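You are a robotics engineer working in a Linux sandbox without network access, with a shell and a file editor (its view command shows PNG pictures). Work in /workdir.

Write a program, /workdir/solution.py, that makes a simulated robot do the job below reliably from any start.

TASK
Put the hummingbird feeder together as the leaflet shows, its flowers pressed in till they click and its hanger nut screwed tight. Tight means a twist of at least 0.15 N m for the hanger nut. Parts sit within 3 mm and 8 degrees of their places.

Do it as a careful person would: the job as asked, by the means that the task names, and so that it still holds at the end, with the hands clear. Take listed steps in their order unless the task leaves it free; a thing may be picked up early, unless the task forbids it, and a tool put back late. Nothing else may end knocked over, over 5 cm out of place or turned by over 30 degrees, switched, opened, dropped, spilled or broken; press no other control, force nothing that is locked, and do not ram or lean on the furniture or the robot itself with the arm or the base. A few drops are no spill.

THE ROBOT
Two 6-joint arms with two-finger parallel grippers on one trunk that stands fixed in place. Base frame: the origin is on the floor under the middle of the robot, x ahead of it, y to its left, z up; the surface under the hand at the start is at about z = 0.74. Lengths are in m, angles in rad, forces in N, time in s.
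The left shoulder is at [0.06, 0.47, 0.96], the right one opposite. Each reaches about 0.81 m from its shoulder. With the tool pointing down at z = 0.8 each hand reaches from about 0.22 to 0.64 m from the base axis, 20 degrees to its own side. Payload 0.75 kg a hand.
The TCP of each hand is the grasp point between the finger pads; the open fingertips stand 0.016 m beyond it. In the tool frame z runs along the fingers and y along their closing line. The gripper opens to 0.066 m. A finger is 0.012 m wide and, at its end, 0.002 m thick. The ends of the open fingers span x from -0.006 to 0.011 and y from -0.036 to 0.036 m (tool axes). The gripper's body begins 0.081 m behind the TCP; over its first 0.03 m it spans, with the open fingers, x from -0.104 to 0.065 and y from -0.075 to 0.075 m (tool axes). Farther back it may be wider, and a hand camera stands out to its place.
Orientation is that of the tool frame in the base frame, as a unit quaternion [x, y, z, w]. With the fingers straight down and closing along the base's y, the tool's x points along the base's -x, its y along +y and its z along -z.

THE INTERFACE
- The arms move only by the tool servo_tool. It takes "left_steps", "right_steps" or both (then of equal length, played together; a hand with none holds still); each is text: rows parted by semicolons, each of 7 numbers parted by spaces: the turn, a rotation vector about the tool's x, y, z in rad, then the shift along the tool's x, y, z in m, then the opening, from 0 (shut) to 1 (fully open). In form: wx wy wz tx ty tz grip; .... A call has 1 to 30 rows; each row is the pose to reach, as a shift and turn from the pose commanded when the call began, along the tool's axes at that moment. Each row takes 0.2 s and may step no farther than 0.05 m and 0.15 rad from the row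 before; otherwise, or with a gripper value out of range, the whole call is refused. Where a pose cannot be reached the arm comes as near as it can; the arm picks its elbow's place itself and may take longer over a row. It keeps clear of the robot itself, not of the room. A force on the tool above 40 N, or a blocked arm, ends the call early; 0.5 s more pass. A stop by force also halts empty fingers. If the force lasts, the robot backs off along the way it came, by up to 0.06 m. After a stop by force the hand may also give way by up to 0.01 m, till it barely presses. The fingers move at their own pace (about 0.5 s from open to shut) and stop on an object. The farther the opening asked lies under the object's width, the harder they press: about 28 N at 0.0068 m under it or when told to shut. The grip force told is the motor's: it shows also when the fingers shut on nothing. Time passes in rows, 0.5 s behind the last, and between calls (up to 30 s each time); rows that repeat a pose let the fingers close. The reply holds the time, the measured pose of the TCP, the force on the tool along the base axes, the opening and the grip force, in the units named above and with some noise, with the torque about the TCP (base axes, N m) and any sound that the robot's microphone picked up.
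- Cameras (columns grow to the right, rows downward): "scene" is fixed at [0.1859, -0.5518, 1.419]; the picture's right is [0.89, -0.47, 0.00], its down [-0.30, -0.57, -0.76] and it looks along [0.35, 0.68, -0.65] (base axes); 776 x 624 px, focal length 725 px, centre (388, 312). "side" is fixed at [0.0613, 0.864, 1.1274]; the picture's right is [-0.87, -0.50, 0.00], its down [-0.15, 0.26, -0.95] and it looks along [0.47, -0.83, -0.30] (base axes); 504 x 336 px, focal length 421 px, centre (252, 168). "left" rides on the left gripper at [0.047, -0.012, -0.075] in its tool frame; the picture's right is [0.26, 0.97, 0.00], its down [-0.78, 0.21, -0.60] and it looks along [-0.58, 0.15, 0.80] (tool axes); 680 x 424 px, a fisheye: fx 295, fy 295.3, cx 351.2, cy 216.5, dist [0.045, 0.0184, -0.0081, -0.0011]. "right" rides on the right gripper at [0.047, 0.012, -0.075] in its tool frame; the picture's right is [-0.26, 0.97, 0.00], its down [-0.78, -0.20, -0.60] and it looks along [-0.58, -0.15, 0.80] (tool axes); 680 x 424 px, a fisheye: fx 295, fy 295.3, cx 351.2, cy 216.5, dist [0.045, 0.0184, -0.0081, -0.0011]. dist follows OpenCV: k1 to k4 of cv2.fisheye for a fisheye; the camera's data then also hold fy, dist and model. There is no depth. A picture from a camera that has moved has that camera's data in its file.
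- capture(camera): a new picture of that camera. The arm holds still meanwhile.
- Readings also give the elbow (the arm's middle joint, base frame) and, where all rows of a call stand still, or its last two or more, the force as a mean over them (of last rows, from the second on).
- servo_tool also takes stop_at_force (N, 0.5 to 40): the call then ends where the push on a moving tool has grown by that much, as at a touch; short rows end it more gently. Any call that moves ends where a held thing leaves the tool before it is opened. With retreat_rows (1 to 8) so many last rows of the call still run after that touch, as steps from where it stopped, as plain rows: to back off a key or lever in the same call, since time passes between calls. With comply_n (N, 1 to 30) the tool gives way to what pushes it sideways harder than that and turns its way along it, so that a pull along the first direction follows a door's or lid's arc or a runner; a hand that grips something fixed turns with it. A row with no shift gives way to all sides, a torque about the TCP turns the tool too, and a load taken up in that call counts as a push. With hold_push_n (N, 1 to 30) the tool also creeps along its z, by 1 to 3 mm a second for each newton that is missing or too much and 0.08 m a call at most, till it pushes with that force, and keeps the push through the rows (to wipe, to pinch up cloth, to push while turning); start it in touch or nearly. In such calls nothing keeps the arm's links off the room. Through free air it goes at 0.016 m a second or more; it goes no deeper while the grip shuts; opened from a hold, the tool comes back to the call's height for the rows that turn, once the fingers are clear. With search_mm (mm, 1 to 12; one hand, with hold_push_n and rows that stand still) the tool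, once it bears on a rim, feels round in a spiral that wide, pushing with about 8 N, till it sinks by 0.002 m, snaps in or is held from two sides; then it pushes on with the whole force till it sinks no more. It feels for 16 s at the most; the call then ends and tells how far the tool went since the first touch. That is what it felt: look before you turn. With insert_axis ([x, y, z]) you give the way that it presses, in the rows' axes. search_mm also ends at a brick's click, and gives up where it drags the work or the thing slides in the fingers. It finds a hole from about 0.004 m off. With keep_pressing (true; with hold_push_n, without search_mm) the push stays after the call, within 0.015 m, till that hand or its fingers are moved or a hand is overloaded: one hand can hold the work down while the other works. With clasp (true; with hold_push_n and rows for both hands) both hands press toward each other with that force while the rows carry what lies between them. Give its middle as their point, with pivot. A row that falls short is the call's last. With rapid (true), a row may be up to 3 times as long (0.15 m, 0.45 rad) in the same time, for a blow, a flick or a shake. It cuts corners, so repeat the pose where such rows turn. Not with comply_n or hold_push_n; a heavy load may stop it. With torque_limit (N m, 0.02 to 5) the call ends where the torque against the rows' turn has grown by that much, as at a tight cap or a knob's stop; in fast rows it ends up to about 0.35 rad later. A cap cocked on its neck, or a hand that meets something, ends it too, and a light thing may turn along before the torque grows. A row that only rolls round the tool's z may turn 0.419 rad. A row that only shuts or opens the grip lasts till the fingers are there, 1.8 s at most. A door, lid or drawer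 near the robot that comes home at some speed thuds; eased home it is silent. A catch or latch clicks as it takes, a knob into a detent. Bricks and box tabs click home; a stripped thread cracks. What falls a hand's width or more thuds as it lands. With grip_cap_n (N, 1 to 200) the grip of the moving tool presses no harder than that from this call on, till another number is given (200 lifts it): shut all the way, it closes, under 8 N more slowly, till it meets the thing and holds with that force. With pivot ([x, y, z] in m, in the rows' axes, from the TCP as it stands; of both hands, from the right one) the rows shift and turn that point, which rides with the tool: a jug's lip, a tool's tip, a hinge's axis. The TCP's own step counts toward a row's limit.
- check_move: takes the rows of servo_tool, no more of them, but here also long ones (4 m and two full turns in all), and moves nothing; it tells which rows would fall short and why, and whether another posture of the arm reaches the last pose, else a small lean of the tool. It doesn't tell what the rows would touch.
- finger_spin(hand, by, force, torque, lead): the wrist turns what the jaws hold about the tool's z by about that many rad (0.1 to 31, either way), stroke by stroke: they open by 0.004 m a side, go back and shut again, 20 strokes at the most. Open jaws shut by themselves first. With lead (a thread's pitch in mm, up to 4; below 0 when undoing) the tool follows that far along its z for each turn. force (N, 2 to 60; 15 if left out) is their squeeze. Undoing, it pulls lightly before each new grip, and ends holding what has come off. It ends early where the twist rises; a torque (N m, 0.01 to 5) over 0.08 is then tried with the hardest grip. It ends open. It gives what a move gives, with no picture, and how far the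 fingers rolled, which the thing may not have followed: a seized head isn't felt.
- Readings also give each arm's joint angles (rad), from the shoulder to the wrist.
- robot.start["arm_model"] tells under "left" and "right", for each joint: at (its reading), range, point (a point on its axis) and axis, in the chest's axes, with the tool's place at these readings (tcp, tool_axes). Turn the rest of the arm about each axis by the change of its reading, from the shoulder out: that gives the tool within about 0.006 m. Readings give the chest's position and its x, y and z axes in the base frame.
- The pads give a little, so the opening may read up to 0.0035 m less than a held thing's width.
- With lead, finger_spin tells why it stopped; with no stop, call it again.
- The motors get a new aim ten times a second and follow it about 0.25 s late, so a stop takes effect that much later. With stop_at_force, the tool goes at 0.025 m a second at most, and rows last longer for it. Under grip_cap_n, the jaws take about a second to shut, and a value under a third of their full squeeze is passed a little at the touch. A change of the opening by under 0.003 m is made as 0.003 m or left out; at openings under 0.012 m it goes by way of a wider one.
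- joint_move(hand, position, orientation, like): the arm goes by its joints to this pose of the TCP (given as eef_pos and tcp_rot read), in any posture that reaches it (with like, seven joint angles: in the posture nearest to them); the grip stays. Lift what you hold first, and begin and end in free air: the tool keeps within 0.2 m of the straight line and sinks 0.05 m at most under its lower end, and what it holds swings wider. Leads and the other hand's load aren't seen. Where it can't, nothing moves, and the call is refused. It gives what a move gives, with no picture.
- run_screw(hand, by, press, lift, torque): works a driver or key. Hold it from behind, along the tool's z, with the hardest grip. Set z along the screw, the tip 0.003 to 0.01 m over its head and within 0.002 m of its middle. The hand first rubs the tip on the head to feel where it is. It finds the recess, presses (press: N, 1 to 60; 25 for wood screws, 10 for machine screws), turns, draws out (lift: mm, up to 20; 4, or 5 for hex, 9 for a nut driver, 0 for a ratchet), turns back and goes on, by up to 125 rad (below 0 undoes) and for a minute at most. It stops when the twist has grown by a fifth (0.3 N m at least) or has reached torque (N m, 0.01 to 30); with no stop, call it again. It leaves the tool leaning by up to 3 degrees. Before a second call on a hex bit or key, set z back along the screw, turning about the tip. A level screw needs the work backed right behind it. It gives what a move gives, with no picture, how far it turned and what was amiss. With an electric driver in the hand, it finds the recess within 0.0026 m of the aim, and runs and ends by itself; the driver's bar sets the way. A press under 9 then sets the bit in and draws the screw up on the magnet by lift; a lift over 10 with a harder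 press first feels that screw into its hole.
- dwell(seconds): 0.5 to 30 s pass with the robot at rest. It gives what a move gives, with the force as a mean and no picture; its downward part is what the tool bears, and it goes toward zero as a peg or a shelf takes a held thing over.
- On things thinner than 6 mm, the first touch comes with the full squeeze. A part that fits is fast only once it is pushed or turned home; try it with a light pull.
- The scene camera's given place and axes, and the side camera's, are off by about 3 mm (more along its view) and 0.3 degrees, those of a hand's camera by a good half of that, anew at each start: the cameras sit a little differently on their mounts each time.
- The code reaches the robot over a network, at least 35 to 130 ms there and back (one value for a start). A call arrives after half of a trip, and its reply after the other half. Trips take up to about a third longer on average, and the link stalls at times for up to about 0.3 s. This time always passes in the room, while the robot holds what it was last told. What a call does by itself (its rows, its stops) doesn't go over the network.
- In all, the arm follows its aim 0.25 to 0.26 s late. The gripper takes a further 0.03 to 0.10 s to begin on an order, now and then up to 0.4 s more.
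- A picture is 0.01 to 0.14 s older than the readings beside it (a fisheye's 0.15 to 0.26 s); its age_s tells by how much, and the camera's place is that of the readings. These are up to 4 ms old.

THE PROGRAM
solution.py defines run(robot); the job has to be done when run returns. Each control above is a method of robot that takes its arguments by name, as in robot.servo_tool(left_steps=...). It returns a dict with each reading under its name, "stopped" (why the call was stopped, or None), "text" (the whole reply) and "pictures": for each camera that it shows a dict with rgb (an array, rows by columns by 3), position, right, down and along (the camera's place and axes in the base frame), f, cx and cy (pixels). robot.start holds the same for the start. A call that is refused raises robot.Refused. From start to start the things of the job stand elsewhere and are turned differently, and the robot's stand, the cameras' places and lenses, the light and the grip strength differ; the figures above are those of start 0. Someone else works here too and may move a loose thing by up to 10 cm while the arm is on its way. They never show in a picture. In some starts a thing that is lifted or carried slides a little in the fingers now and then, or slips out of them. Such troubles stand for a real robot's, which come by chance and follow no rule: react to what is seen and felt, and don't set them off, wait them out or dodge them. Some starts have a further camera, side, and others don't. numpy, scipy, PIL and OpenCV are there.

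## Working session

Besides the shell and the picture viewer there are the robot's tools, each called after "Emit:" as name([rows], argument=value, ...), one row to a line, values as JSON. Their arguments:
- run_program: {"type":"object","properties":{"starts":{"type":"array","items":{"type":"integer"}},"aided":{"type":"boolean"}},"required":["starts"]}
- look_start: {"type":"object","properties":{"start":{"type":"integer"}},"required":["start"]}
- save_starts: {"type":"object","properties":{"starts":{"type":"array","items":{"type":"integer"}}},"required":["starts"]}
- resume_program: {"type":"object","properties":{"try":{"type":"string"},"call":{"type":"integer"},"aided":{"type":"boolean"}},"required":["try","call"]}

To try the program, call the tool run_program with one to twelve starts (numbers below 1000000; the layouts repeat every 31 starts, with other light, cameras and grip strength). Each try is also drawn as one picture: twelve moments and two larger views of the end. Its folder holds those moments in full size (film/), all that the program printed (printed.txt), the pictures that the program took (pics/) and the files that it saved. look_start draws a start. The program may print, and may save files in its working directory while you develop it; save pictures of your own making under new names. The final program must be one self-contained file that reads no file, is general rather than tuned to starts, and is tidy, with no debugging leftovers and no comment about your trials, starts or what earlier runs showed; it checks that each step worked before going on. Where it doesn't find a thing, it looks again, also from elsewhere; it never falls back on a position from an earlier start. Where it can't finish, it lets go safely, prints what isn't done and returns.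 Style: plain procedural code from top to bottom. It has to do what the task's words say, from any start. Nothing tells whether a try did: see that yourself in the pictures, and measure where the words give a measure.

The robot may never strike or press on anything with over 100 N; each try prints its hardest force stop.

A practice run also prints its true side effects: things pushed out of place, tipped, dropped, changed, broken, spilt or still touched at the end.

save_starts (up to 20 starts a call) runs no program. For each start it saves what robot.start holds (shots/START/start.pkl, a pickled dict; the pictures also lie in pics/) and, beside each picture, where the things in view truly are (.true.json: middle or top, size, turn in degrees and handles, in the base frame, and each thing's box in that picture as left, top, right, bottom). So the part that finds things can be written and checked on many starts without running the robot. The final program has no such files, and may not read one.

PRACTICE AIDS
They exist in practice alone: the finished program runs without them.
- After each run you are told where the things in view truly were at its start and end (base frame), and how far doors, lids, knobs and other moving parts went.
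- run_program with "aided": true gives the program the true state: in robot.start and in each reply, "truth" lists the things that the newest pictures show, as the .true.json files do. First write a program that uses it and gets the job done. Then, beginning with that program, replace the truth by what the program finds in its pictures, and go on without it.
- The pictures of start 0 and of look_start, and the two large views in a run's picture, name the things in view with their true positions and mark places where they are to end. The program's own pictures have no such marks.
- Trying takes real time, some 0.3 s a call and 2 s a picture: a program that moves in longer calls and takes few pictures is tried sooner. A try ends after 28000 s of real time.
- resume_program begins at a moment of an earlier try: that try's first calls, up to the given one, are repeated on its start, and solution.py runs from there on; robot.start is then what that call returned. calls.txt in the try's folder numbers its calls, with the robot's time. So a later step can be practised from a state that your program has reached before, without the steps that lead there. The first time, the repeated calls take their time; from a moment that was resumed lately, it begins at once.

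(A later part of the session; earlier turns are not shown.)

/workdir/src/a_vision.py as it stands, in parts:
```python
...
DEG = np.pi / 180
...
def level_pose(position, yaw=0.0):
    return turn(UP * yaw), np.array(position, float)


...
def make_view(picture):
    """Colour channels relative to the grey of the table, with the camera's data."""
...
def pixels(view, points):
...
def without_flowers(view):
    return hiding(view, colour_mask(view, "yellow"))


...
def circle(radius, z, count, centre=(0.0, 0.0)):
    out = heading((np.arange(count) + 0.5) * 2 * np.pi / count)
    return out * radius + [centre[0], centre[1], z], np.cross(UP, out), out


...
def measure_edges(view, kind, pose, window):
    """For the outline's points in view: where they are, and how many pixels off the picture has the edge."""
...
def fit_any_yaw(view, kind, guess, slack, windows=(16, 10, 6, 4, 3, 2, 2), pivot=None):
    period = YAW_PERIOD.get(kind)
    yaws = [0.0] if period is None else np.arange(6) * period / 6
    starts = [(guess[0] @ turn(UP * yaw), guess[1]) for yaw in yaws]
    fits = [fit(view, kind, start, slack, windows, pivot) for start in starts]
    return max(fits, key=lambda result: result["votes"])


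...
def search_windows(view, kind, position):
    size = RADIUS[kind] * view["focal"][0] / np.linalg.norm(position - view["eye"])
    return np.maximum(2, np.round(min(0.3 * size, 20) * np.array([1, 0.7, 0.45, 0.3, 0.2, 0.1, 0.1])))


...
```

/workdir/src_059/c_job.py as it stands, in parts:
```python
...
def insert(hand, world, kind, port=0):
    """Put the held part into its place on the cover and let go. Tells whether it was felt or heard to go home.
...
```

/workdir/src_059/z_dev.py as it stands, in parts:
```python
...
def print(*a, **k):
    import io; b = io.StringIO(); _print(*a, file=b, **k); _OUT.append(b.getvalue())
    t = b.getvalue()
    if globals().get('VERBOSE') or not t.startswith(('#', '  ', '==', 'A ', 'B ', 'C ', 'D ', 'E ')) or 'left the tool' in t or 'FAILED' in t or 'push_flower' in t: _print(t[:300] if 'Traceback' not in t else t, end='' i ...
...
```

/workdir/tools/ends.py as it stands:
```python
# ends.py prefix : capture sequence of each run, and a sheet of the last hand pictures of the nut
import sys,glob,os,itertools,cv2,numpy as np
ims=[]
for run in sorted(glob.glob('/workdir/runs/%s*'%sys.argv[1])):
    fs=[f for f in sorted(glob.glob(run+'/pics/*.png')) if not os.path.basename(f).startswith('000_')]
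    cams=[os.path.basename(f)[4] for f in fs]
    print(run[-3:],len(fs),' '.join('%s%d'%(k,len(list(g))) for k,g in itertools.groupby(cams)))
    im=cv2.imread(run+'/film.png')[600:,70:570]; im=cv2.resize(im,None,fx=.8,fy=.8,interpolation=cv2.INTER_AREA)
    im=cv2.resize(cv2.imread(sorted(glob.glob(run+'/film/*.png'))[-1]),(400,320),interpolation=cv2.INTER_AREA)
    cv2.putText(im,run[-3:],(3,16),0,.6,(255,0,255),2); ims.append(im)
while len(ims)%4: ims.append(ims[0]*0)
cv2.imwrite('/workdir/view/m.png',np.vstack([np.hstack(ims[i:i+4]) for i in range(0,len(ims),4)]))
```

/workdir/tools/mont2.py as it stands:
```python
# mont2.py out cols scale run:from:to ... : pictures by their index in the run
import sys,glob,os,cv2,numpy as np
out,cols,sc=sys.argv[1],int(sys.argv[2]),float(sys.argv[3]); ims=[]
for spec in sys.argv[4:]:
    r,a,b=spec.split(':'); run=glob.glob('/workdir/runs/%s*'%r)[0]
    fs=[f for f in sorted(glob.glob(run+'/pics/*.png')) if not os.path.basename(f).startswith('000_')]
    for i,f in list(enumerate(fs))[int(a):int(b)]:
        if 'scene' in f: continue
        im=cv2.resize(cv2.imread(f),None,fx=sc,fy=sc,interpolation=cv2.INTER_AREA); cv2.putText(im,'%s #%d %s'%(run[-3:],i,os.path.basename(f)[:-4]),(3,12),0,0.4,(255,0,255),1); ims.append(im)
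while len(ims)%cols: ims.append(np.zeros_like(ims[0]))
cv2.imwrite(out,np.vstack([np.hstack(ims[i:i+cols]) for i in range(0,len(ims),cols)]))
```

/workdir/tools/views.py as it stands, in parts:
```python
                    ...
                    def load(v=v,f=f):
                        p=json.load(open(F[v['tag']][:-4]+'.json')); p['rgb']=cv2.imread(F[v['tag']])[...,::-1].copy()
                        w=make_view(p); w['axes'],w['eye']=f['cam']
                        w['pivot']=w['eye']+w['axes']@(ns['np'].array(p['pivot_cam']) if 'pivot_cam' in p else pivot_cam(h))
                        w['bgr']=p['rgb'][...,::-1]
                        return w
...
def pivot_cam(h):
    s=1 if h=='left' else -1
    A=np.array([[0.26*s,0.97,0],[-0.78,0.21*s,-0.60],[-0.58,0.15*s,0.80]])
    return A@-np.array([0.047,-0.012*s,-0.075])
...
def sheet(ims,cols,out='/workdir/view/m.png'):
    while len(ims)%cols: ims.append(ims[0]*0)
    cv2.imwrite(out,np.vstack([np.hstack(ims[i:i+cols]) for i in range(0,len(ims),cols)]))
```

View /workdir/view/m.png

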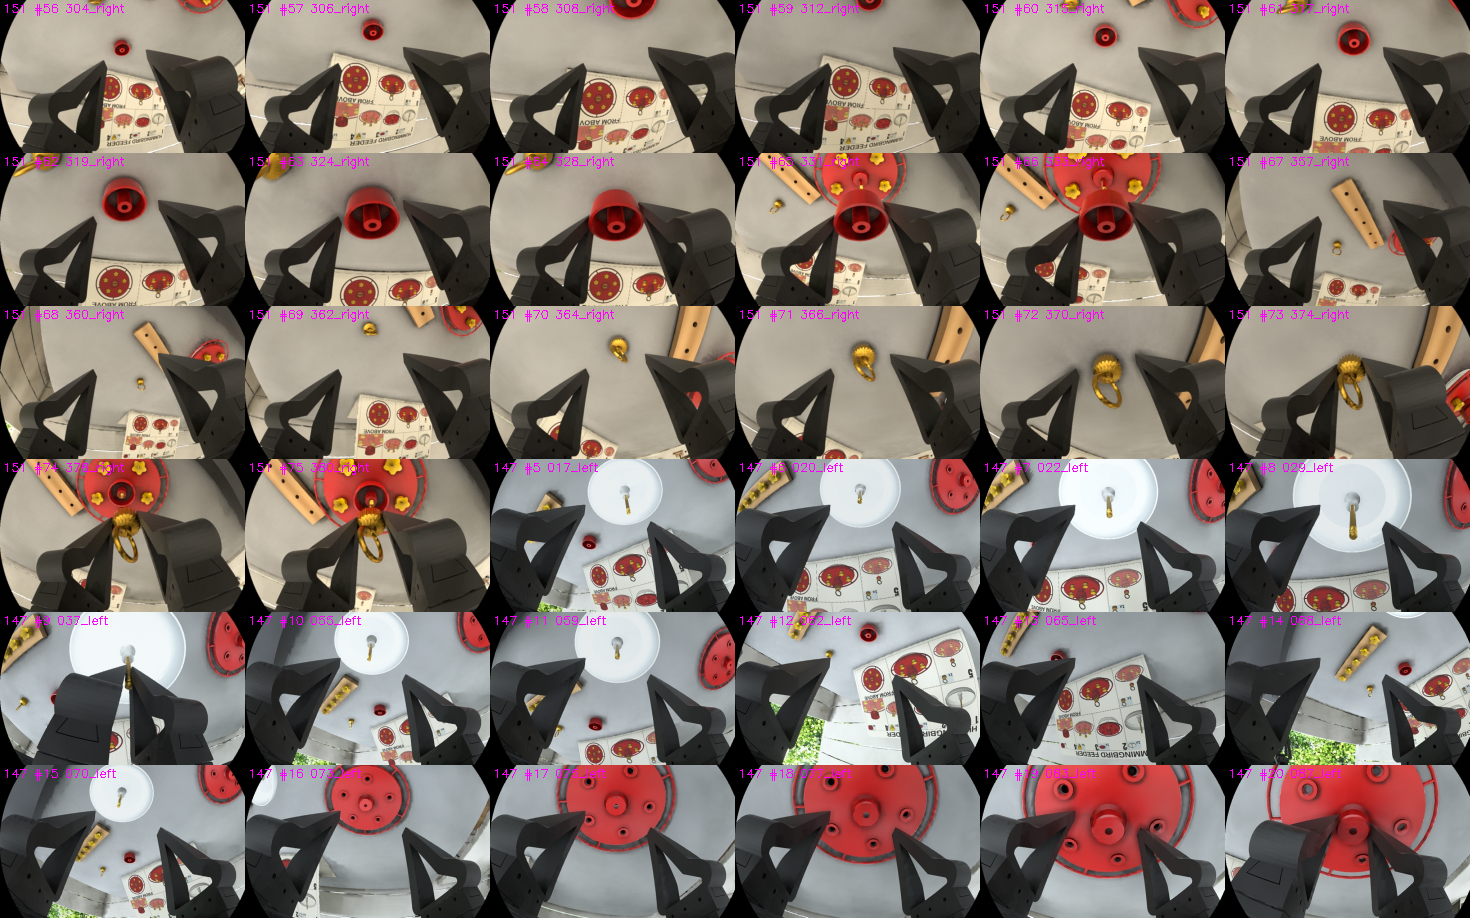

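View /workdir/view/m2.png

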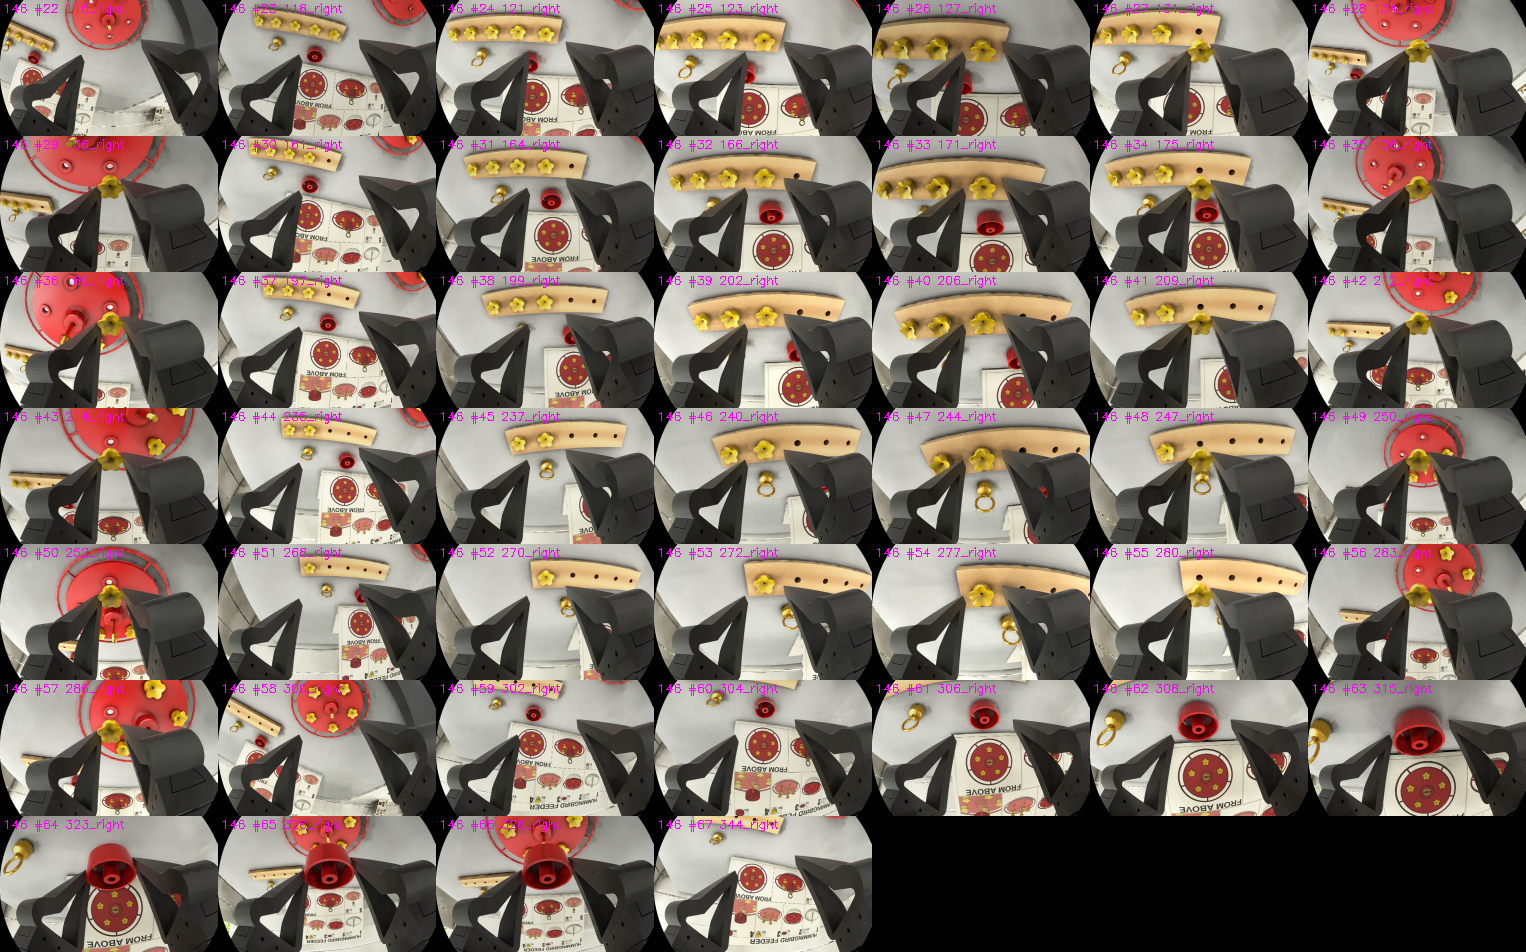

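Emit:
run_program(starts=[156,157,158,159,160,161,162,163,164,165,166,167])

```text
start 156: the program ran to its end; ended at 860 s after 577 calls; force stops 0; side effects: none; picture: runs/060_start156/film.png
truly, at the start (base frame, m): feeder dish middle [0.468, 0.126, 0.789], turned -110.0 degrees; feeder cover middle [0.567, 0.37, 0.755], turned -90.0 degrees; ant moat cup middle [0.635, -0.068, 0.754], turned -54.0 degrees; flower port middle [0.334, -0.091, 0.761], turned -63.0 degrees; flower port middle [0.355, -0.133, 0.761], turned -63.0 degrees; flower port middle [0.376, -0.175, 0.761], turned -63.0 degrees; flower port middle [0.397, -0.217, 0.761], turned -63.0 degrees; flower port middle [0.419, -0.259, 0.761], turned -63.0 degrees; hanger nut middle [0.596, -0.224, 0.766], turned -60.0 degrees; flower holder middle [0.376, -0.175, 0.749], turned -63.0 degrees
truly, at the end (base frame, m): feeder dish middle [0.306, 0.073, 0.789], turned -111.0 degrees; feeder cover middle [0.305, 0.072, 0.782], turned -125.0 degrees; ant moat cup middle [0.305, 0.072, 0.811], turned -58.0 degrees; flower port middle [0.321, 0.124, 0.784], turned 17.0 degrees; flower port middle [0.359, 0.073, 0.784], turned 23.0 degrees; flower port middle [0.261, 0.103, 0.784], turned 23.0 degrees; flower port middle [0.323, 0.021, 0.784], turned -53.0 degrees; flower port middle [0.262, 0.039, 0.784], turned -55.0 degrees; hanger nut middle [0.306, 0.073, 0.852], turned 3.0 degrees; flower holder middle [0.375, -0.176, 0.749], turned -63.0 degrees
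The feeder is put together.

start 157: the program ran to its end; ended at 827 s after 542 calls; force stops 0; side effects: none; picture: runs/060_start157/film.png
truly, at the start (base frame, m): feeder dish middle [0.492, 0.105, 0.789], turned -61.0 degrees; feeder cover middle [0.45, 0.359, 0.755], turned -101.0 degrees; ant moat cup middle [0.626, -0.114, 0.754], turned -112.0 degrees; flower port middle [0.327, -0.088, 0.761], turned -61.0 degrees; flower port middle [0.35, -0.129, 0.761], turned -61.0 degrees; flower port middle [0.373, -0.17, 0.761], turned -61.0 degrees; flower port middle [0.396, -0.211, 0.761], turned -61.0 degrees; flower port middle [0.419, -0.252, 0.761], turned -61.0 degrees; hanger nut middle [0.489, -0.12, 0.766], turned -61.0 degrees; flower holder middle [0.373, -0.17, 0.749], turned -61.0 degrees
truly, at the end (base frame, m): feeder dish middle [0.312, 0.068, 0.789], turned -62.0 degrees; feeder cover middle [0.311, 0.067, 0.782], turned -138.0 degrees; ant moat cup middle [0.312, 0.067, 0.811], turned -110.0 degrees; flower port middle [0.338, 0.114, 0.784], turned 3.0 degrees; flower port middle [0.275, 0.107, 0.784], turned 7.0 degrees; flower port middle [0.364, 0.056, 0.784], turned 7.0 degrees; flower port middle [0.262, 0.045, 0.784], turned -67.0 degrees; flower port middle [0.317, 0.014, 0.784], turned 5.0 degrees; hanger nut middle [0.312, 0.068, 0.852], turned -16.0 degrees; flower holder middle [0.37, -0.17, 0.749], turned -62.0 degrees
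The feeder is put together.

start 158: the program ran to its end; ended at 814 s after 560 calls; force stops 0; side effects: none; picture: runs/060_start158/film.png
truly, at the start (base frame, m): feeder dish middle [0.526, 0.071, 0.789], turned -108.0 degrees; feeder cover middle [0.56, 0.303, 0.755], turned -92.0 degrees; ant moat cup middle [0.565, -0.151, 0.754], turned -101.0 degrees; flower port middle [0.478, -0.103, 0.761], turned -88.0 degrees; flower port middle [0.48, -0.15, 0.761], turned -88.0 degrees; flower port middle [0.481, -0.197, 0.761], turned -88.0 degrees; flower port middle [0.483, -0.244, 0.761], turned -88.0 degrees; flower port middle [0.484, -0.291, 0.761], turned -88.0 degrees; hanger nut middle [0.609, -0.22, 0.766], turned -90.0 degrees; flower holder middle [0.481, -0.197, 0.749], turned -88.0 degrees
truly, at the end (base frame, m): feeder dish middle [0.302, -0.027, 0.789], turned -131.0 degrees; feeder cover middle [0.301, -0.027, 0.782], turned -143.0 degrees; ant moat cup middle [0.301, -0.027, 0.811], turned -122.0 degrees; flower port middle [0.332, 0.017, 0.784], turned -70.0 degrees; flower port middle [0.353, -0.043, 0.784], turned -71.0 degrees; flower port middle [0.269, 0.016, 0.784], turned -71.0 degrees; flower port middle [0.302, -0.081, 0.784], turned -68.0 degrees; flower port middle [0.25, -0.045, 0.784], turned -72.0 degrees; hanger nut middle [0.302, -0.027, 0.852], turned -142.0 degrees; flower holder middle [0.476, -0.2, 0.749], turned -88.0 degrees
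The feeder is put together.

start 159: the program ran to its end; ended at 856 s after 550 calls; force stops 0; side effects: none; picture: runs/060_start159/film.png
truly, at the start (base frame, m): feeder dish middle [0.539, 0.089, 0.789], turned -106.0 degrees; feeder cover middle [0.45, 0.352, 0.755], turned -119.0 degrees; ant moat cup middle [0.462, -0.105, 0.754], turned -111.0 degrees; flower port middle [0.369, 0.0, 0.761], turned -96.0 degrees; flower port middle [0.364, -0.046, 0.761], turned -96.0 degrees; flower port middle [0.36, -0.093, 0.761], turned -96.0 degrees; flower port middle [0.355, -0.14, 0.761], turned -96.0 degrees; flower port middle [0.35, -0.187, 0.761], turned -96.0 degrees; hanger nut middle [0.669, -0.201, 0.766], turned -114.0 degrees; flower holder middle [0.36, -0.093, 0.749], turned -96.0 degrees
truly, at the end (base frame, m): feeder dish middle [0.287, 0.18, 0.789], turned -91.0 degrees; feeder cover middle [0.287, 0.18, 0.782], turned -152.0 degrees; ant moat cup middle [0.287, 0.179, 0.811], turned -46.0 degrees; flower port middle [0.324, 0.219, 0.784], turned -81.0 degrees; flower port middle [0.261, 0.227, 0.784], turned -80.0 degrees; flower port middle [0.335, 0.156, 0.784], turned -10.0 degrees; flower port middle [0.234, 0.17, 0.784], turned -152.0 degrees; flower port middle [0.279, 0.126, 0.784], turned -5.0 degrees; hanger nut middle [0.287, 0.18, 0.852], turned -131.0 degrees; flower holder middle [0.358, -0.086, 0.749], turned -95.0 degrees
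The feeder is put together.

start 160: the program ran to its end; ended at 224 s after 146 calls; force stops 0; side effects: none; picture: runs/060_start160/film.png
truly, at the start (base frame, m): feeder dish middle [0.515, 0.124, 0.789], turned -89.0 degrees; feeder cover middle [0.448, 0.38, 0.755], turned -103.0 degrees; ant moat cup middle [0.597, -0.022, 0.754], turned -50.0 degrees; flower port middle [0.365, -0.034, 0.761], turned -76.0 degrees; flower port middle [0.377, -0.079, 0.761], turned -76.0 degrees; flower port middle [0.389, -0.125, 0.761], turned -76.0 degrees; flower port middle [0.4, -0.17, 0.761], turned -76.0 degrees; flower port middle [0.412, -0.216, 0.761], turned -76.0 degrees; hanger nut middle [0.636, -0.205, 0.766], turned -121.0 degrees; flower holder middle [0.389, -0.125, 0.749], turned -76.0 degrees
truly, at the end (base frame, m): feeder dish middle [0.322, 0.121, 0.789], turned -90.0 degrees; feeder cover middle [0.321, 0.122, 0.782], turned -142.0 degrees; ant moat cup middle [0.597, -0.022, 0.754], turned -50.0 degrees; flower port middle [0.36, -0.04, 0.761], turned -95.0 degrees; flower port middle [0.373, -0.084, 0.761], turned -75.0 degrees; flower port middle [0.386, -0.129, 0.761], turned -75.0 degrees; flower port middle [0.398, -0.175, 0.761], turned -75.0 degrees; flower port middle [0.41, -0.22, 0.761], turned -75.0 degrees; hanger nut middle [0.636, -0.205, 0.766], turned -121.0 degrees; flower holder middle [0.385, -0.13, 0.749], turned -75.0 degrees
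Stopped: the feeder is not to be seen. Not done: pressing the flowers in, fitting the moat cup, setting the nut on the rod, tightening it.

start 161: the program ran to its end; ended at 892 s after 611 calls; force stops 0; side effects: none; picture: runs/060_start161/film.png
truly, at the start (base frame, m): feeder dish middle [0.521, 0.058, 0.789], turned -74.0 degrees; feeder cover middle [0.499, 0.366, 0.755], turned -69.0 degrees; ant moat cup middle [0.58, -0.104, 0.754], turned -103.0 degrees; flower port middle [0.45, -0.099, 0.761], turned -77.0 degrees; flower port middle [0.46, -0.145, 0.761], turned -77.0 degrees; flower port middle [0.47, -0.191, 0.761], turned -77.0 degrees; flower port middle [0.48, -0.237, 0.761], turned -77.0 degrees; flower port middle [0.491, -0.283, 0.761], turned -77.0 degrees; hanger nut middle [0.57, -0.176, 0.766], turned -62.0 degrees; flower holder middle [0.47, -0.191, 0.749], turned -77.0 degrees
truly, at the end (base frame, m): feeder dish middle [0.324, -0.006, 0.789], turned 85.0 degrees; feeder cover middle [0.325, -0.006, 0.782], turned 59.0 degrees; ant moat cup middle [0.325, -0.006, 0.811], turned 59.0 degrees; flower port middle [0.312, -0.059, 0.784], turned 132.0 degrees; flower port middle [0.271, -0.01, 0.784], turned 57.0 degrees; flower port middle [0.371, -0.034, 0.784], turned 130.0 degrees; flower port middle [0.304, 0.044, 0.784], turned -158.0 degrees; flower port middle [0.366, 0.029, 0.784], turned 131.0 degrees; hanger nut middle [0.324, -0.006, 0.852], turned 135.0 degrees; flower holder middle [0.465, -0.195, 0.749], turned -78.0 degrees
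The feeder is put together.

start 162: the program ran to its end; ended at 812 s after 515 calls; force stops 0; side effects: none; picture: runs/060_start162/film.png
truly, at the start (base frame, m): feeder dish middle [0.506, 0.091, 0.789], turned -103.0 degrees; feeder cover middle [0.505, 0.359, 0.755], turned -100.0 degrees; ant moat cup middle [0.603, -0.114, 0.754], turned -99.0 degrees; flower port middle [0.356, -0.025, 0.761], turned -90.0 degrees; flower port middle [0.356, -0.072, 0.761], turned -90.0 degrees; flower port middle [0.356, -0.119, 0.761], turned -90.0 degrees; flower port middle [0.356, -0.166, 0.761], turned -90.0 degrees; flower port middle [0.356, -0.213, 0.761], turned -90.0 degrees; hanger nut middle [0.587, -0.2, 0.766], turned -77.0 degrees; flower holder middle [0.356, -0.119, 0.749], turned -90.0 degrees
truly, at the end (base frame, m): feeder dish middle [0.308, 0.075, 0.789], turned -80.0 degrees; feeder cover middle [0.308, 0.075, 0.782], turned -145.0 degrees; ant moat cup middle [0.308, 0.075, 0.811], turned -88.0 degrees; flower port middle [0.278, 0.119, 0.784], turned -73.0 degrees; flower port middle [0.341, 0.118, 0.784], turned -75.0 degrees; flower port middle [0.359, 0.057, 0.784], turned -1.0 degrees; flower port middle [0.257, 0.059, 0.784], turned -75.0 degrees; flower port middle [0.307, 0.021, 0.784], turned -73.0 degrees; hanger nut middle [0.308, 0.075, 0.852], turned -137.0 degrees; flower holder middle [0.352, -0.117, 0.749], turned -90.0 degrees
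The feeder is put together.

start 163: the program ran to its end; ended at 1146 s after 804 calls; force stops 0; side effects: none; picture: runs/060_start163/film.png
truly, at the start (base frame, m): feeder dish middle [0.466, 0.103, 0.789], turned -92.0 degrees; feeder cover middle [0.507, 0.394, 0.755], turned -111.0 degrees; ant moat cup middle [0.569, -0.058, 0.754], turned -92.0 degrees; flower port middle [0.382, -0.057, 0.761], turned -89.0 degrees; flower port middle [0.382, -0.104, 0.761], turned -89.0 degrees; flower port middle [0.383, -0.151, 0.761], turned -89.0 degrees; flower port middle [0.383, -0.198, 0.761], turned -89.0 degrees; flower port middle [0.384, -0.245, 0.761], turned -89.0 degrees; hanger nut middle [0.525, -0.138, 0.766], turned -106.0 degrees; flower holder middle [0.383, -0.151, 0.749], turned -89.0 degrees
truly, at the end (base frame, m): feeder dish middle [0.327, 0.081, 0.789], turned -98.0 degrees; feeder cover middle [0.327, 0.081, 0.782], turned -150.0 degrees; ant moat cup middle [0.328, 0.082, 0.811], turned -97.0 degrees; flower port middle [0.363, 0.121, 0.784], turned -5.0 degrees; flower port middle [0.3, 0.127, 0.784], turned -7.0 degrees; flower port middle [0.376, 0.059, 0.784], turned 63.0 degrees; flower port middle [0.274, 0.07, 0.784], turned -5.0 degrees; flower port middle [0.321, 0.027, 0.784], turned -77.0 degrees; hanger nut middle [0.29, 0.037, 0.791], turned 126.0 degrees; flower holder middle [0.379, -0.149, 0.749], turned -89.0 degrees
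Stopped: the nut is not tight. Not done: tightening it.

start 164: the program ran to its end; ended at 764 s after 359 calls; force stops 0; side effects: none; picture: runs/060_start164/film.png
truly, at the start (base frame, m): feeder dish middle [0.499, 0.145, 0.789], turned -91.0 degrees; feeder cover middle [0.518, 0.378, 0.755], turned -91.0 degrees; ant moat cup middle [0.609, -0.116, 0.754], turned -105.0 degrees; flower port middle [0.513, -0.08, 0.761], turned -98.0 degrees; flower port middle [0.506, -0.127, 0.761], turned -98.0 degrees; flower port middle [0.5, -0.173, 0.761], turned -98.0 degrees; flower port middle [0.493, -0.22, 0.761], turned -98.0 degrees; flower port middle [0.486, -0.266, 0.761], turned -98.0 degrees; hanger nut middle [0.655, -0.216, 0.766], turned -118.0 degrees; flower holder middle [0.5, -0.173, 0.749], turned -98.0 degrees
truly, at the end (base frame, m): feeder dish middle [0.318, -0.007, 0.789], turned -112.0 degrees; feeder cover middle [0.317, -0.007, 0.782], turned -138.0 degrees; ant moat cup middle [0.609, -0.116, 0.754], turned -105.0 degrees; flower port middle [0.344, 0.039, 0.784], turned -64.0 degrees; flower port middle [0.281, 0.033, 0.784], turned -65.0 degrees; flower port middle [0.37, -0.019, 0.784], turned -69.0 degrees; flower port middle [0.268, -0.029, 0.784], turned -66.0 degrees; flower port middle [0.185, -0.32, 0.752], turned -157.0 degrees; hanger nut middle [0.655, -0.216, 0.766], turned -118.0 degrees; flower holder middle [0.496, -0.175, 0.749], turned -98.0 degrees
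Stopped: the flower was not found standing on the table. Not done: pressing the flowers in, fitting the moat cup, setting the nut on the rod, tightening it.

start 165: the program ran to its end; ended at 808 s after 529 calls; force stops 0; side effects: none; picture: runs/060_start165/film.png
truly, at the start (base frame, m): feeder dish middle [0.485, 0.095, 0.789], turned -64.0 degrees; feeder cover middle [0.569, 0.38, 0.755], turned -124.0 degrees; ant moat cup middle [0.515, -0.06, 0.754], turned -81.0 degrees; flower port middle [0.382, -0.093, 0.761], turned -77.0 degrees; flower port middle [0.392, -0.139, 0.761], turned -77.0 degrees; flower port middle [0.403, -0.185, 0.761], turned -77.0 degrees; flower port middle [0.414, -0.231, 0.761], turned -77.0 degrees; flower port middle [0.424, -0.276, 0.761], turned -77.0 degrees; hanger nut middle [0.49, -0.127, 0.766], turned -77.0 degrees; flower holder middle [0.403, -0.185, 0.749], turned -77.0 degrees
truly, at the end (base frame, m): feeder dish middle [0.314, 0.037, 0.789], turned -69.0 degrees; feeder cover middle [0.313, 0.037, 0.782], turned -174.0 degrees; ant moat cup middle [0.313, 0.037, 0.811], turned -72.0 degrees; flower port middle [0.307, 0.091, 0.784], turned -31.0 degrees; flower port middle [0.362, 0.059, 0.784], turned -29.0 degrees; flower port middle [0.26, 0.048, 0.784], turned -29.0 degrees; flower port middle [0.349, -0.003, 0.784], turned -30.0 degrees; flower port middle [0.286, -0.01, 0.784], turned -29.0 degrees; hanger nut middle [0.314, 0.037, 0.852], turned -145.0 degrees; flower holder middle [0.399, -0.188, 0.749], turned -77.0 degrees
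The feeder is put together.

start 166: the program ran to its end; ended at 855 s after 565 calls; force stops 0; side effects: none; picture: runs/060_start166/film.png
truly, at the start (base frame, m): feeder dish middle [0.459, 0.118, 0.789], turned -93.0 degrees; feeder cover middle [0.498, 0.394, 0.755], turned -111.0 degrees; ant moat cup middle [0.504, -0.073, 0.754], turned -64.0 degrees; flower port middle [0.403, -0.064, 0.761], turned -85.0 degrees; flower port middle [0.407, -0.111, 0.761], turned -85.0 degrees; flower port middle [0.411, -0.158, 0.761], turned -85.0 degrees; flower port middle [0.415, -0.204, 0.761], turned -85.0 degrees; flower port middle [0.42, -0.251, 0.761], turned -85.0 degrees; hanger nut middle [0.591, -0.209, 0.766], turned -102.0 degrees; flower holder middle [0.411, -0.158, 0.749], turned -85.0 degrees
truly, at the end (base frame, m): feeder dish middle [0.314, 0.078, 0.789], turned -93.0 degrees; feeder cover middle [0.313, 0.078, 0.782], turned -144.0 degrees; ant moat cup middle [0.313, 0.079, 0.811], turned -38.0 degrees; flower port middle [0.345, 0.121, 0.784], turned -1.0 degrees; flower port middle [0.282, 0.122, 0.784], turned -1.0 degrees; flower port middle [0.365, 0.061, 0.784], turned 0.0 degrees; flower port middle [0.262, 0.061, 0.784], turned -71.0 degrees; flower port middle [0.313, 0.024, 0.784], turned -72.0 degrees; hanger nut middle [0.314, 0.078, 0.852], turned 37.0 degrees; flower holder middle [0.407, -0.161, 0.749], turned -85.0 degrees
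The feeder is put together.

start 167: the program ran to its end; ended at 815 s after 549 calls; force stops 0; side effects: none; picture: runs/060_start167/film.png
truly, at the start (base frame, m): feeder dish middle [0.545, 0.09, 0.789], turned -103.0 degrees; feeder cover middle [0.524, 0.393, 0.755], turned -65.0 degrees; ant moat cup middle [0.635, -0.087, 0.754], turned -80.0 degrees; flower port middle [0.458, -0.052, 0.761], turned -81.0 degrees; flower port middle [0.465, -0.098, 0.761], turned -81.0 degrees; flower port middle [0.472, -0.145, 0.761], turned -81.0 degrees; flower port middle [0.48, -0.191, 0.761], turned -81.0 degrees; flower port middle [0.487, -0.238, 0.761], turned -81.0 degrees; hanger nut middle [0.579, -0.24, 0.766], turned -116.0 degrees; flower holder middle [0.472, -0.145, 0.749], turned -81.0 degrees
truly, at the end (base frame, m): feeder dish middle [0.306, 0.015, 0.789], turned -124.0 degrees; feeder cover middle [0.306, 0.015, 0.782], turned -116.0 degrees; ant moat cup middle [0.305, 0.015, 0.811], turned -105.0 degrees; flower port middle [0.313, 0.069, 0.784], turned -42.0 degrees; flower port middle [0.359, 0.025, 0.784], turned -44.0 degrees; flower port middle [0.257, 0.038, 0.784], turned -44.0 degrees; flower port middle [0.331, -0.032, 0.784], turned -43.0 degrees; flower port middle [0.268, -0.024, 0.784], turned -44.0 degrees; hanger nut middle [0.306, 0.015, 0.852], turned -150.0 degrees; flower holder middle [0.469, -0.147, 0.749], turned -81.0 degrees
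The feeder is put together.
```

```bash
cd /workdir
timeout 60 python3 tools/ends.py 060 </dev/null; timeout 60 python3 tools/mont2.py view/m.png 4 0.47 060_start160:18:60 </dev/null
```

```text
156 103 l1 r1 s1 r1 l1 r1 l14 r1 l2 r1 l7 r28 l1 r16 l27
157 101 l1 r1 s1 r1 l1 r1 l12 r1 l2 r1 l7 r29 l1 r15 l27
158 104 l1 r1 s1 r2 l12 r1 l2 r84
159 101 l1 r1 s1 r1 l12 r1 l2 r1 l30 r7 l1 r14 l29
160 33 l1 r1 s1 r1 l1 r1 l12 r1 l2 r1 l11
161 101 l1 r1 s1 r1 l12 r1 l2 r82
162 100 l1 r1 s1 r1 l15 r1 l2 r1 l15 r22 l1 r14 l25
163 159 l1 r1 s1 r1 l1 r1 l12 r1 l2 r1 l14 r26 l3 r7 l4 r12 l1 r10 l60
164 98 l1 r1 s1 r1 l16 r1 l2 r35 l1 r4 l1 r1 l1 r1 l1 r1 l1 r2 l1 r5 l4 r1 l2 r5 l1 r2 l1 r1 l1 r1 l1
165 96 l1 r1 s1 r1 l12 r1 l2 r37 l1 r14 l25
166 108 l1 r1 s1 r1 l12 r1 l2 r1 l7 r28 l1 r17 l1 r9 l25
167 103 l1 r1 s1 r1 l9 r1 l10 r1 l2 r36 l1 r14 l25
```

View /workdir/view/m.png

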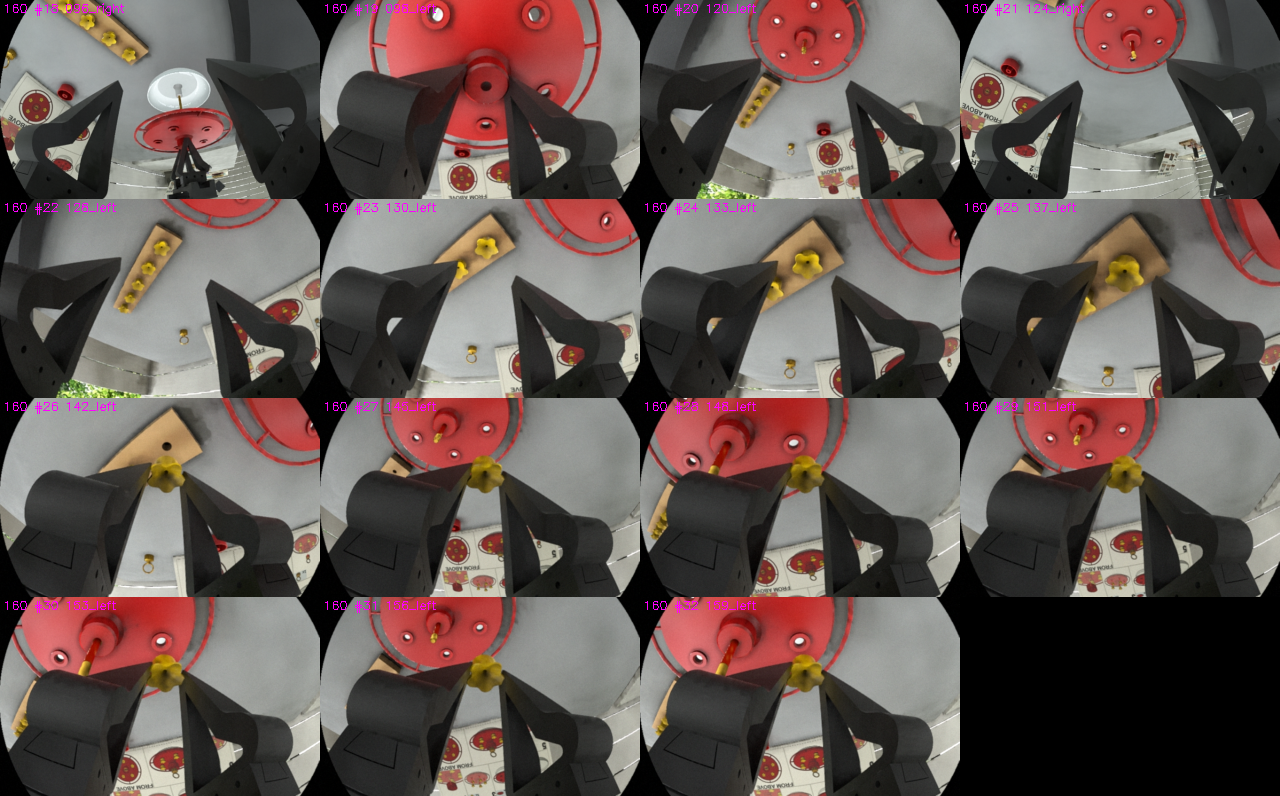

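```bash
cd /workdir && cat > tools/one.py <<'EOF'
from views import *
def pic(run,i):
    run=glob.glob('/workdir/runs/%s*'%run)[0]
    f=[f for f in sorted(glob.glob(run+'/pics/*.png')) if not os.path.basename(f).startswith('000_')][i]
    p=json.load(open(f[:-4]+'.json')); p['rgb']=cv2.imread(f)[...,::-1].copy()
    w=make_view(p); w['bgr']=p['rgb'][...,::-1]
    if 'scene' not in f: w['pivot']=w['eye']+w['axes']@pivot_cam('left' if 'left' in f else 'right')
    return w
def full(view,kind,pose,txt=''):
    pts,ac,off,found,shown=measure_edges(view,kind,pose,2); im=view['bgr'].copy()
    for q,ok,sh in zip(pixels(view,pts),found&(abs(off)<1),shown):
        if sh: cv2.circle(im,tuple(int(x) for x in q*16),24,(0,255,0) if ok else (255,0,0),-1,cv2.LINE_AA,4)
    cv2.putText(im,txt,(2,14),0,.5,(255,0,255),1); return im
EOF
cat > tools/t160.py <<'EOF'
from one import *
ims=[]
for i in (27,28,30,32):
    v=without_flowers(pic('060_start160',i)); g=level_pose([.321,.122,.767],(-142-18)*DEG)
    r=fit_any_yaw(v,'cover',g,(0.04,.3,.03,.004),search_windows(v,'cover',g[1]),v['pivot'])
    print(i,'score %.2f shown %.2f'%(r['score'],r['shown']),r['change'][:3]/DEG,r['change'][3:]*1e3)
    ims.append(full(v,'cover',r['pose']))
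sheet(ims,2)
EOF
cd tools && timeout 100 python3 t160.py </dev/null; cd ..; timeout 60 python3 tools/mont2.py view/m2.png 6 0.36 060_start163:59:107 </dev/null
```

```text
27 score 0.70 shown 0.49 [-0.1  0.2  0.9] [-1.6 -0.1 -0.9]
28 score 0.53 shown 0.26 [-0.2  0.4  0.9] [-0.6 -0.   0.3]
30 score 0.51 shown 0.27 [-0.3  0.3  0.8] [-0.7  0.6  0. ]
32 score 0.49 shown 0.27 [-0.3  0.1  1.1] [-1.5  0.7  0.2]
```

View /workdir/view/m2.png

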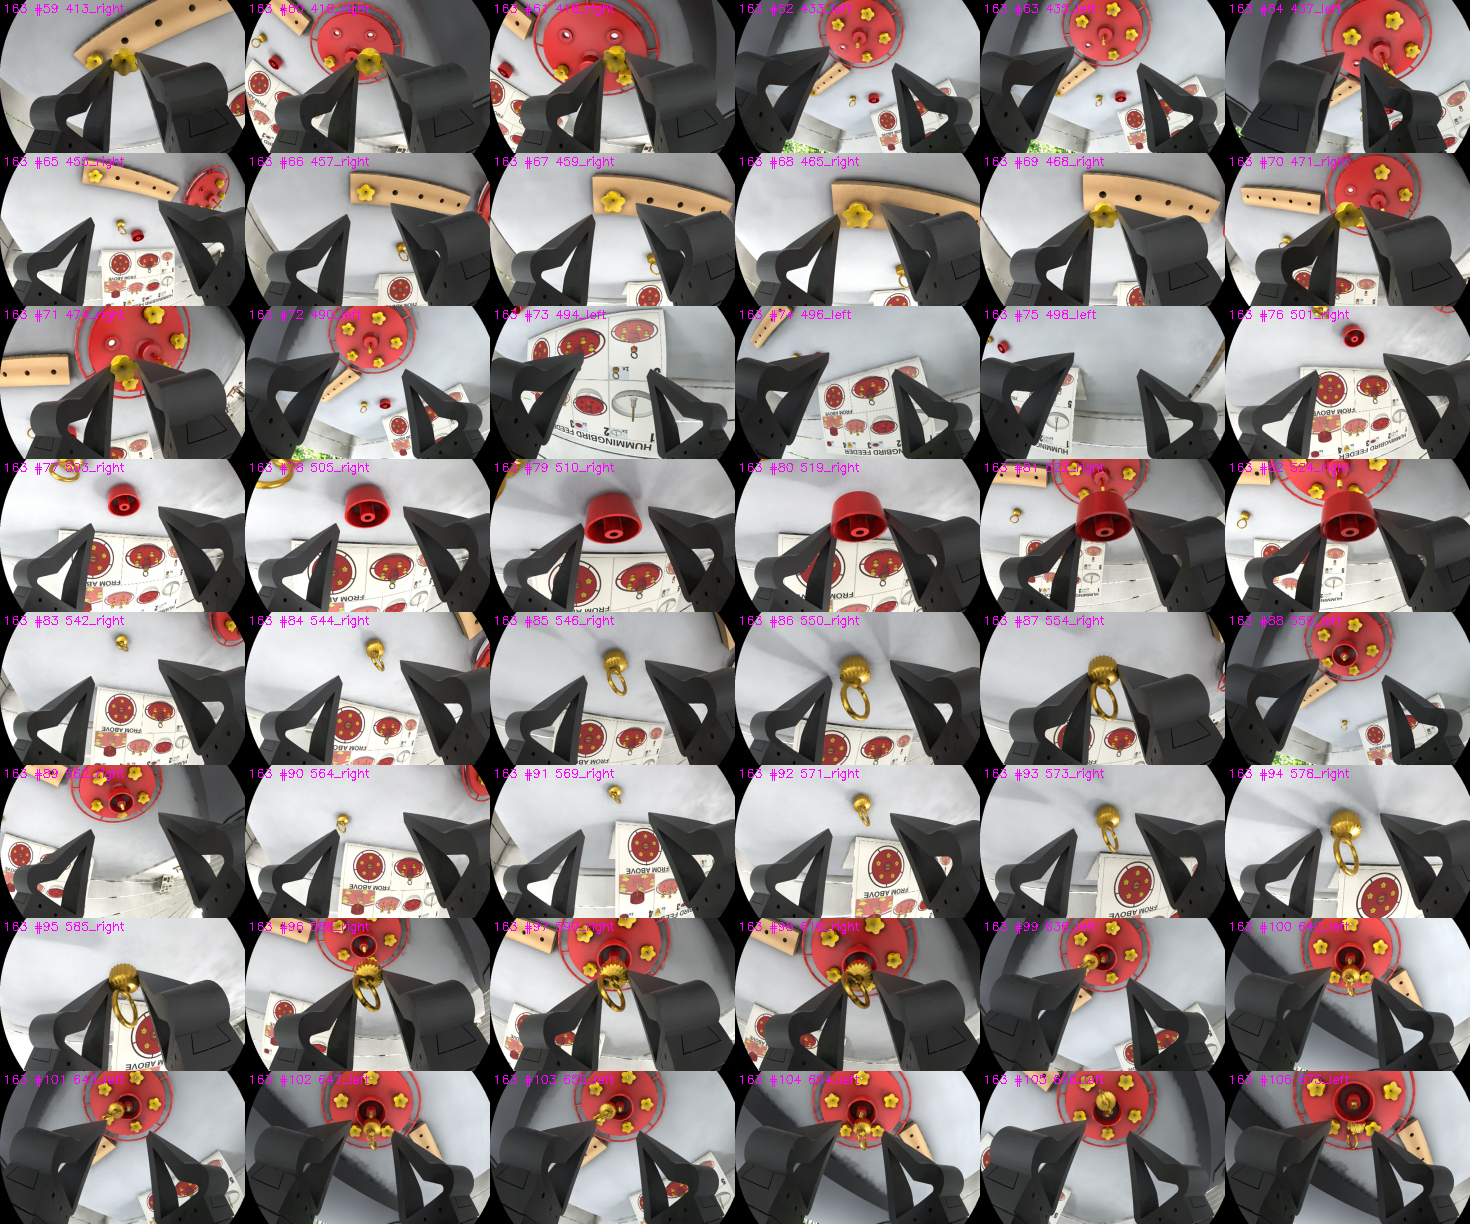

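```bash
cd /workdir && timeout 60 python3 - <<'EOF'
import sys; sys.path.insert(0,'/workdir/tools')
import glob,os,cv2,numpy as np,json
run='/workdir/runs/060_start163'
fs=[f for f in sorted(glob.glob(run+'/pics/*.png')) if not os.path.basename(f).startswith('000_')]
ims=[]
for i in (87,94,95,96,97,98,99,100,101):
    im=cv2.imread(fs[i])[0:330,170:510]; im=cv2.resize(im,None,fx=1.3,fy=1.3,interpolation=cv2.INTER_CUBIC); cv2.putText(im,'#%d'%i,(3,16),0,.6,(255,0,255),2); ims.append(im)
    print(i,json.load(open(fs[i][:-4]+'.json'))['position'])
cv2.imwrite('/workdir/view/m.png',np.vstack([np.hstack(ims[i:i+3]) for i in range(0,9,3)]))
EOF
grep -n capture runs/060_start163/calls.txt | awk '{print NR-1, $0}' | sed -n '88,103p' | cut -d: -f1,2 | awk '{printf "%s call %s t%s; ", $1,$2,$3}'; echo; awk '$1>=545 && $1<=605 {printf "%s@%s ", $1,$2}' runs/060_start163/calls.txt
```

```text
87 [0.4748, -0.1798, 0.8462]
94 [0.5438, -0.207, 0.815]
95 [0.5447, -0.21, 0.8483]
96 [0.2587, 0.0284, 0.9955]
97 [0.2769, 0.0481, 0.9542]
98 [0.2786, 0.0456, 0.9454]
99 [0.2928, 0.1167, 1.0031]
100 [0.3568, 0.1133, 0.9805]
101 [0.2875, 0.1078, 1.0075]
87 call 503:503 t724.8; 88 call 508:508 t735.6; 89 call 511:511 t743.9; 90 call 513:513 t747.6; 91 call 517:517 t752.9; 92 call 519:519 t756.9; 93 call 521:521 t759.1; 94 call 526:526 t765.7; 95 call 533:533 t774.5; 96 call 536:536 t781.9; 97 call 538:538 t785.3; 98 call 563:563 t811.4; 99 call 582:582 t839.3; 100 call 586:586 t843.3; 101 call 589:589 t848.6; 102 call 593:593 t852.8; 
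545@791.2 546@792.1 547@792.9 548@793.7 549@794.4 550@795.2 551@796.0 552@796.8 553@797.5 554@798.3 555@799.1 556@799.8 557@802.4 558@805.0 559@806.8 560@807.5 561@808.5 562@809.3 563@811.4 564@813.1 565@813.9 566@814.7 567@815.5 568@816.2 569@817.0 570@817.8 571@818.6 572@819.3 573@821.9 574@824.5 575@826.2 576@827.0 577@828.4 578@829.8 579@830.5 580@835.4 581@838.7 582@839.3 583@840.2 584@841.0 585@842.7 586@843.3 587@844.5 588@848.0 589@848.6 590@849.5 591@850.4 592@852.2 593@852.8 594@853.9 595@857.5 596@858.0 597@858.9 598@859.7 599@861.5 600@862.0 601@864.8 602@865.4 603@866.7 604@868.3 605@869.3 
```

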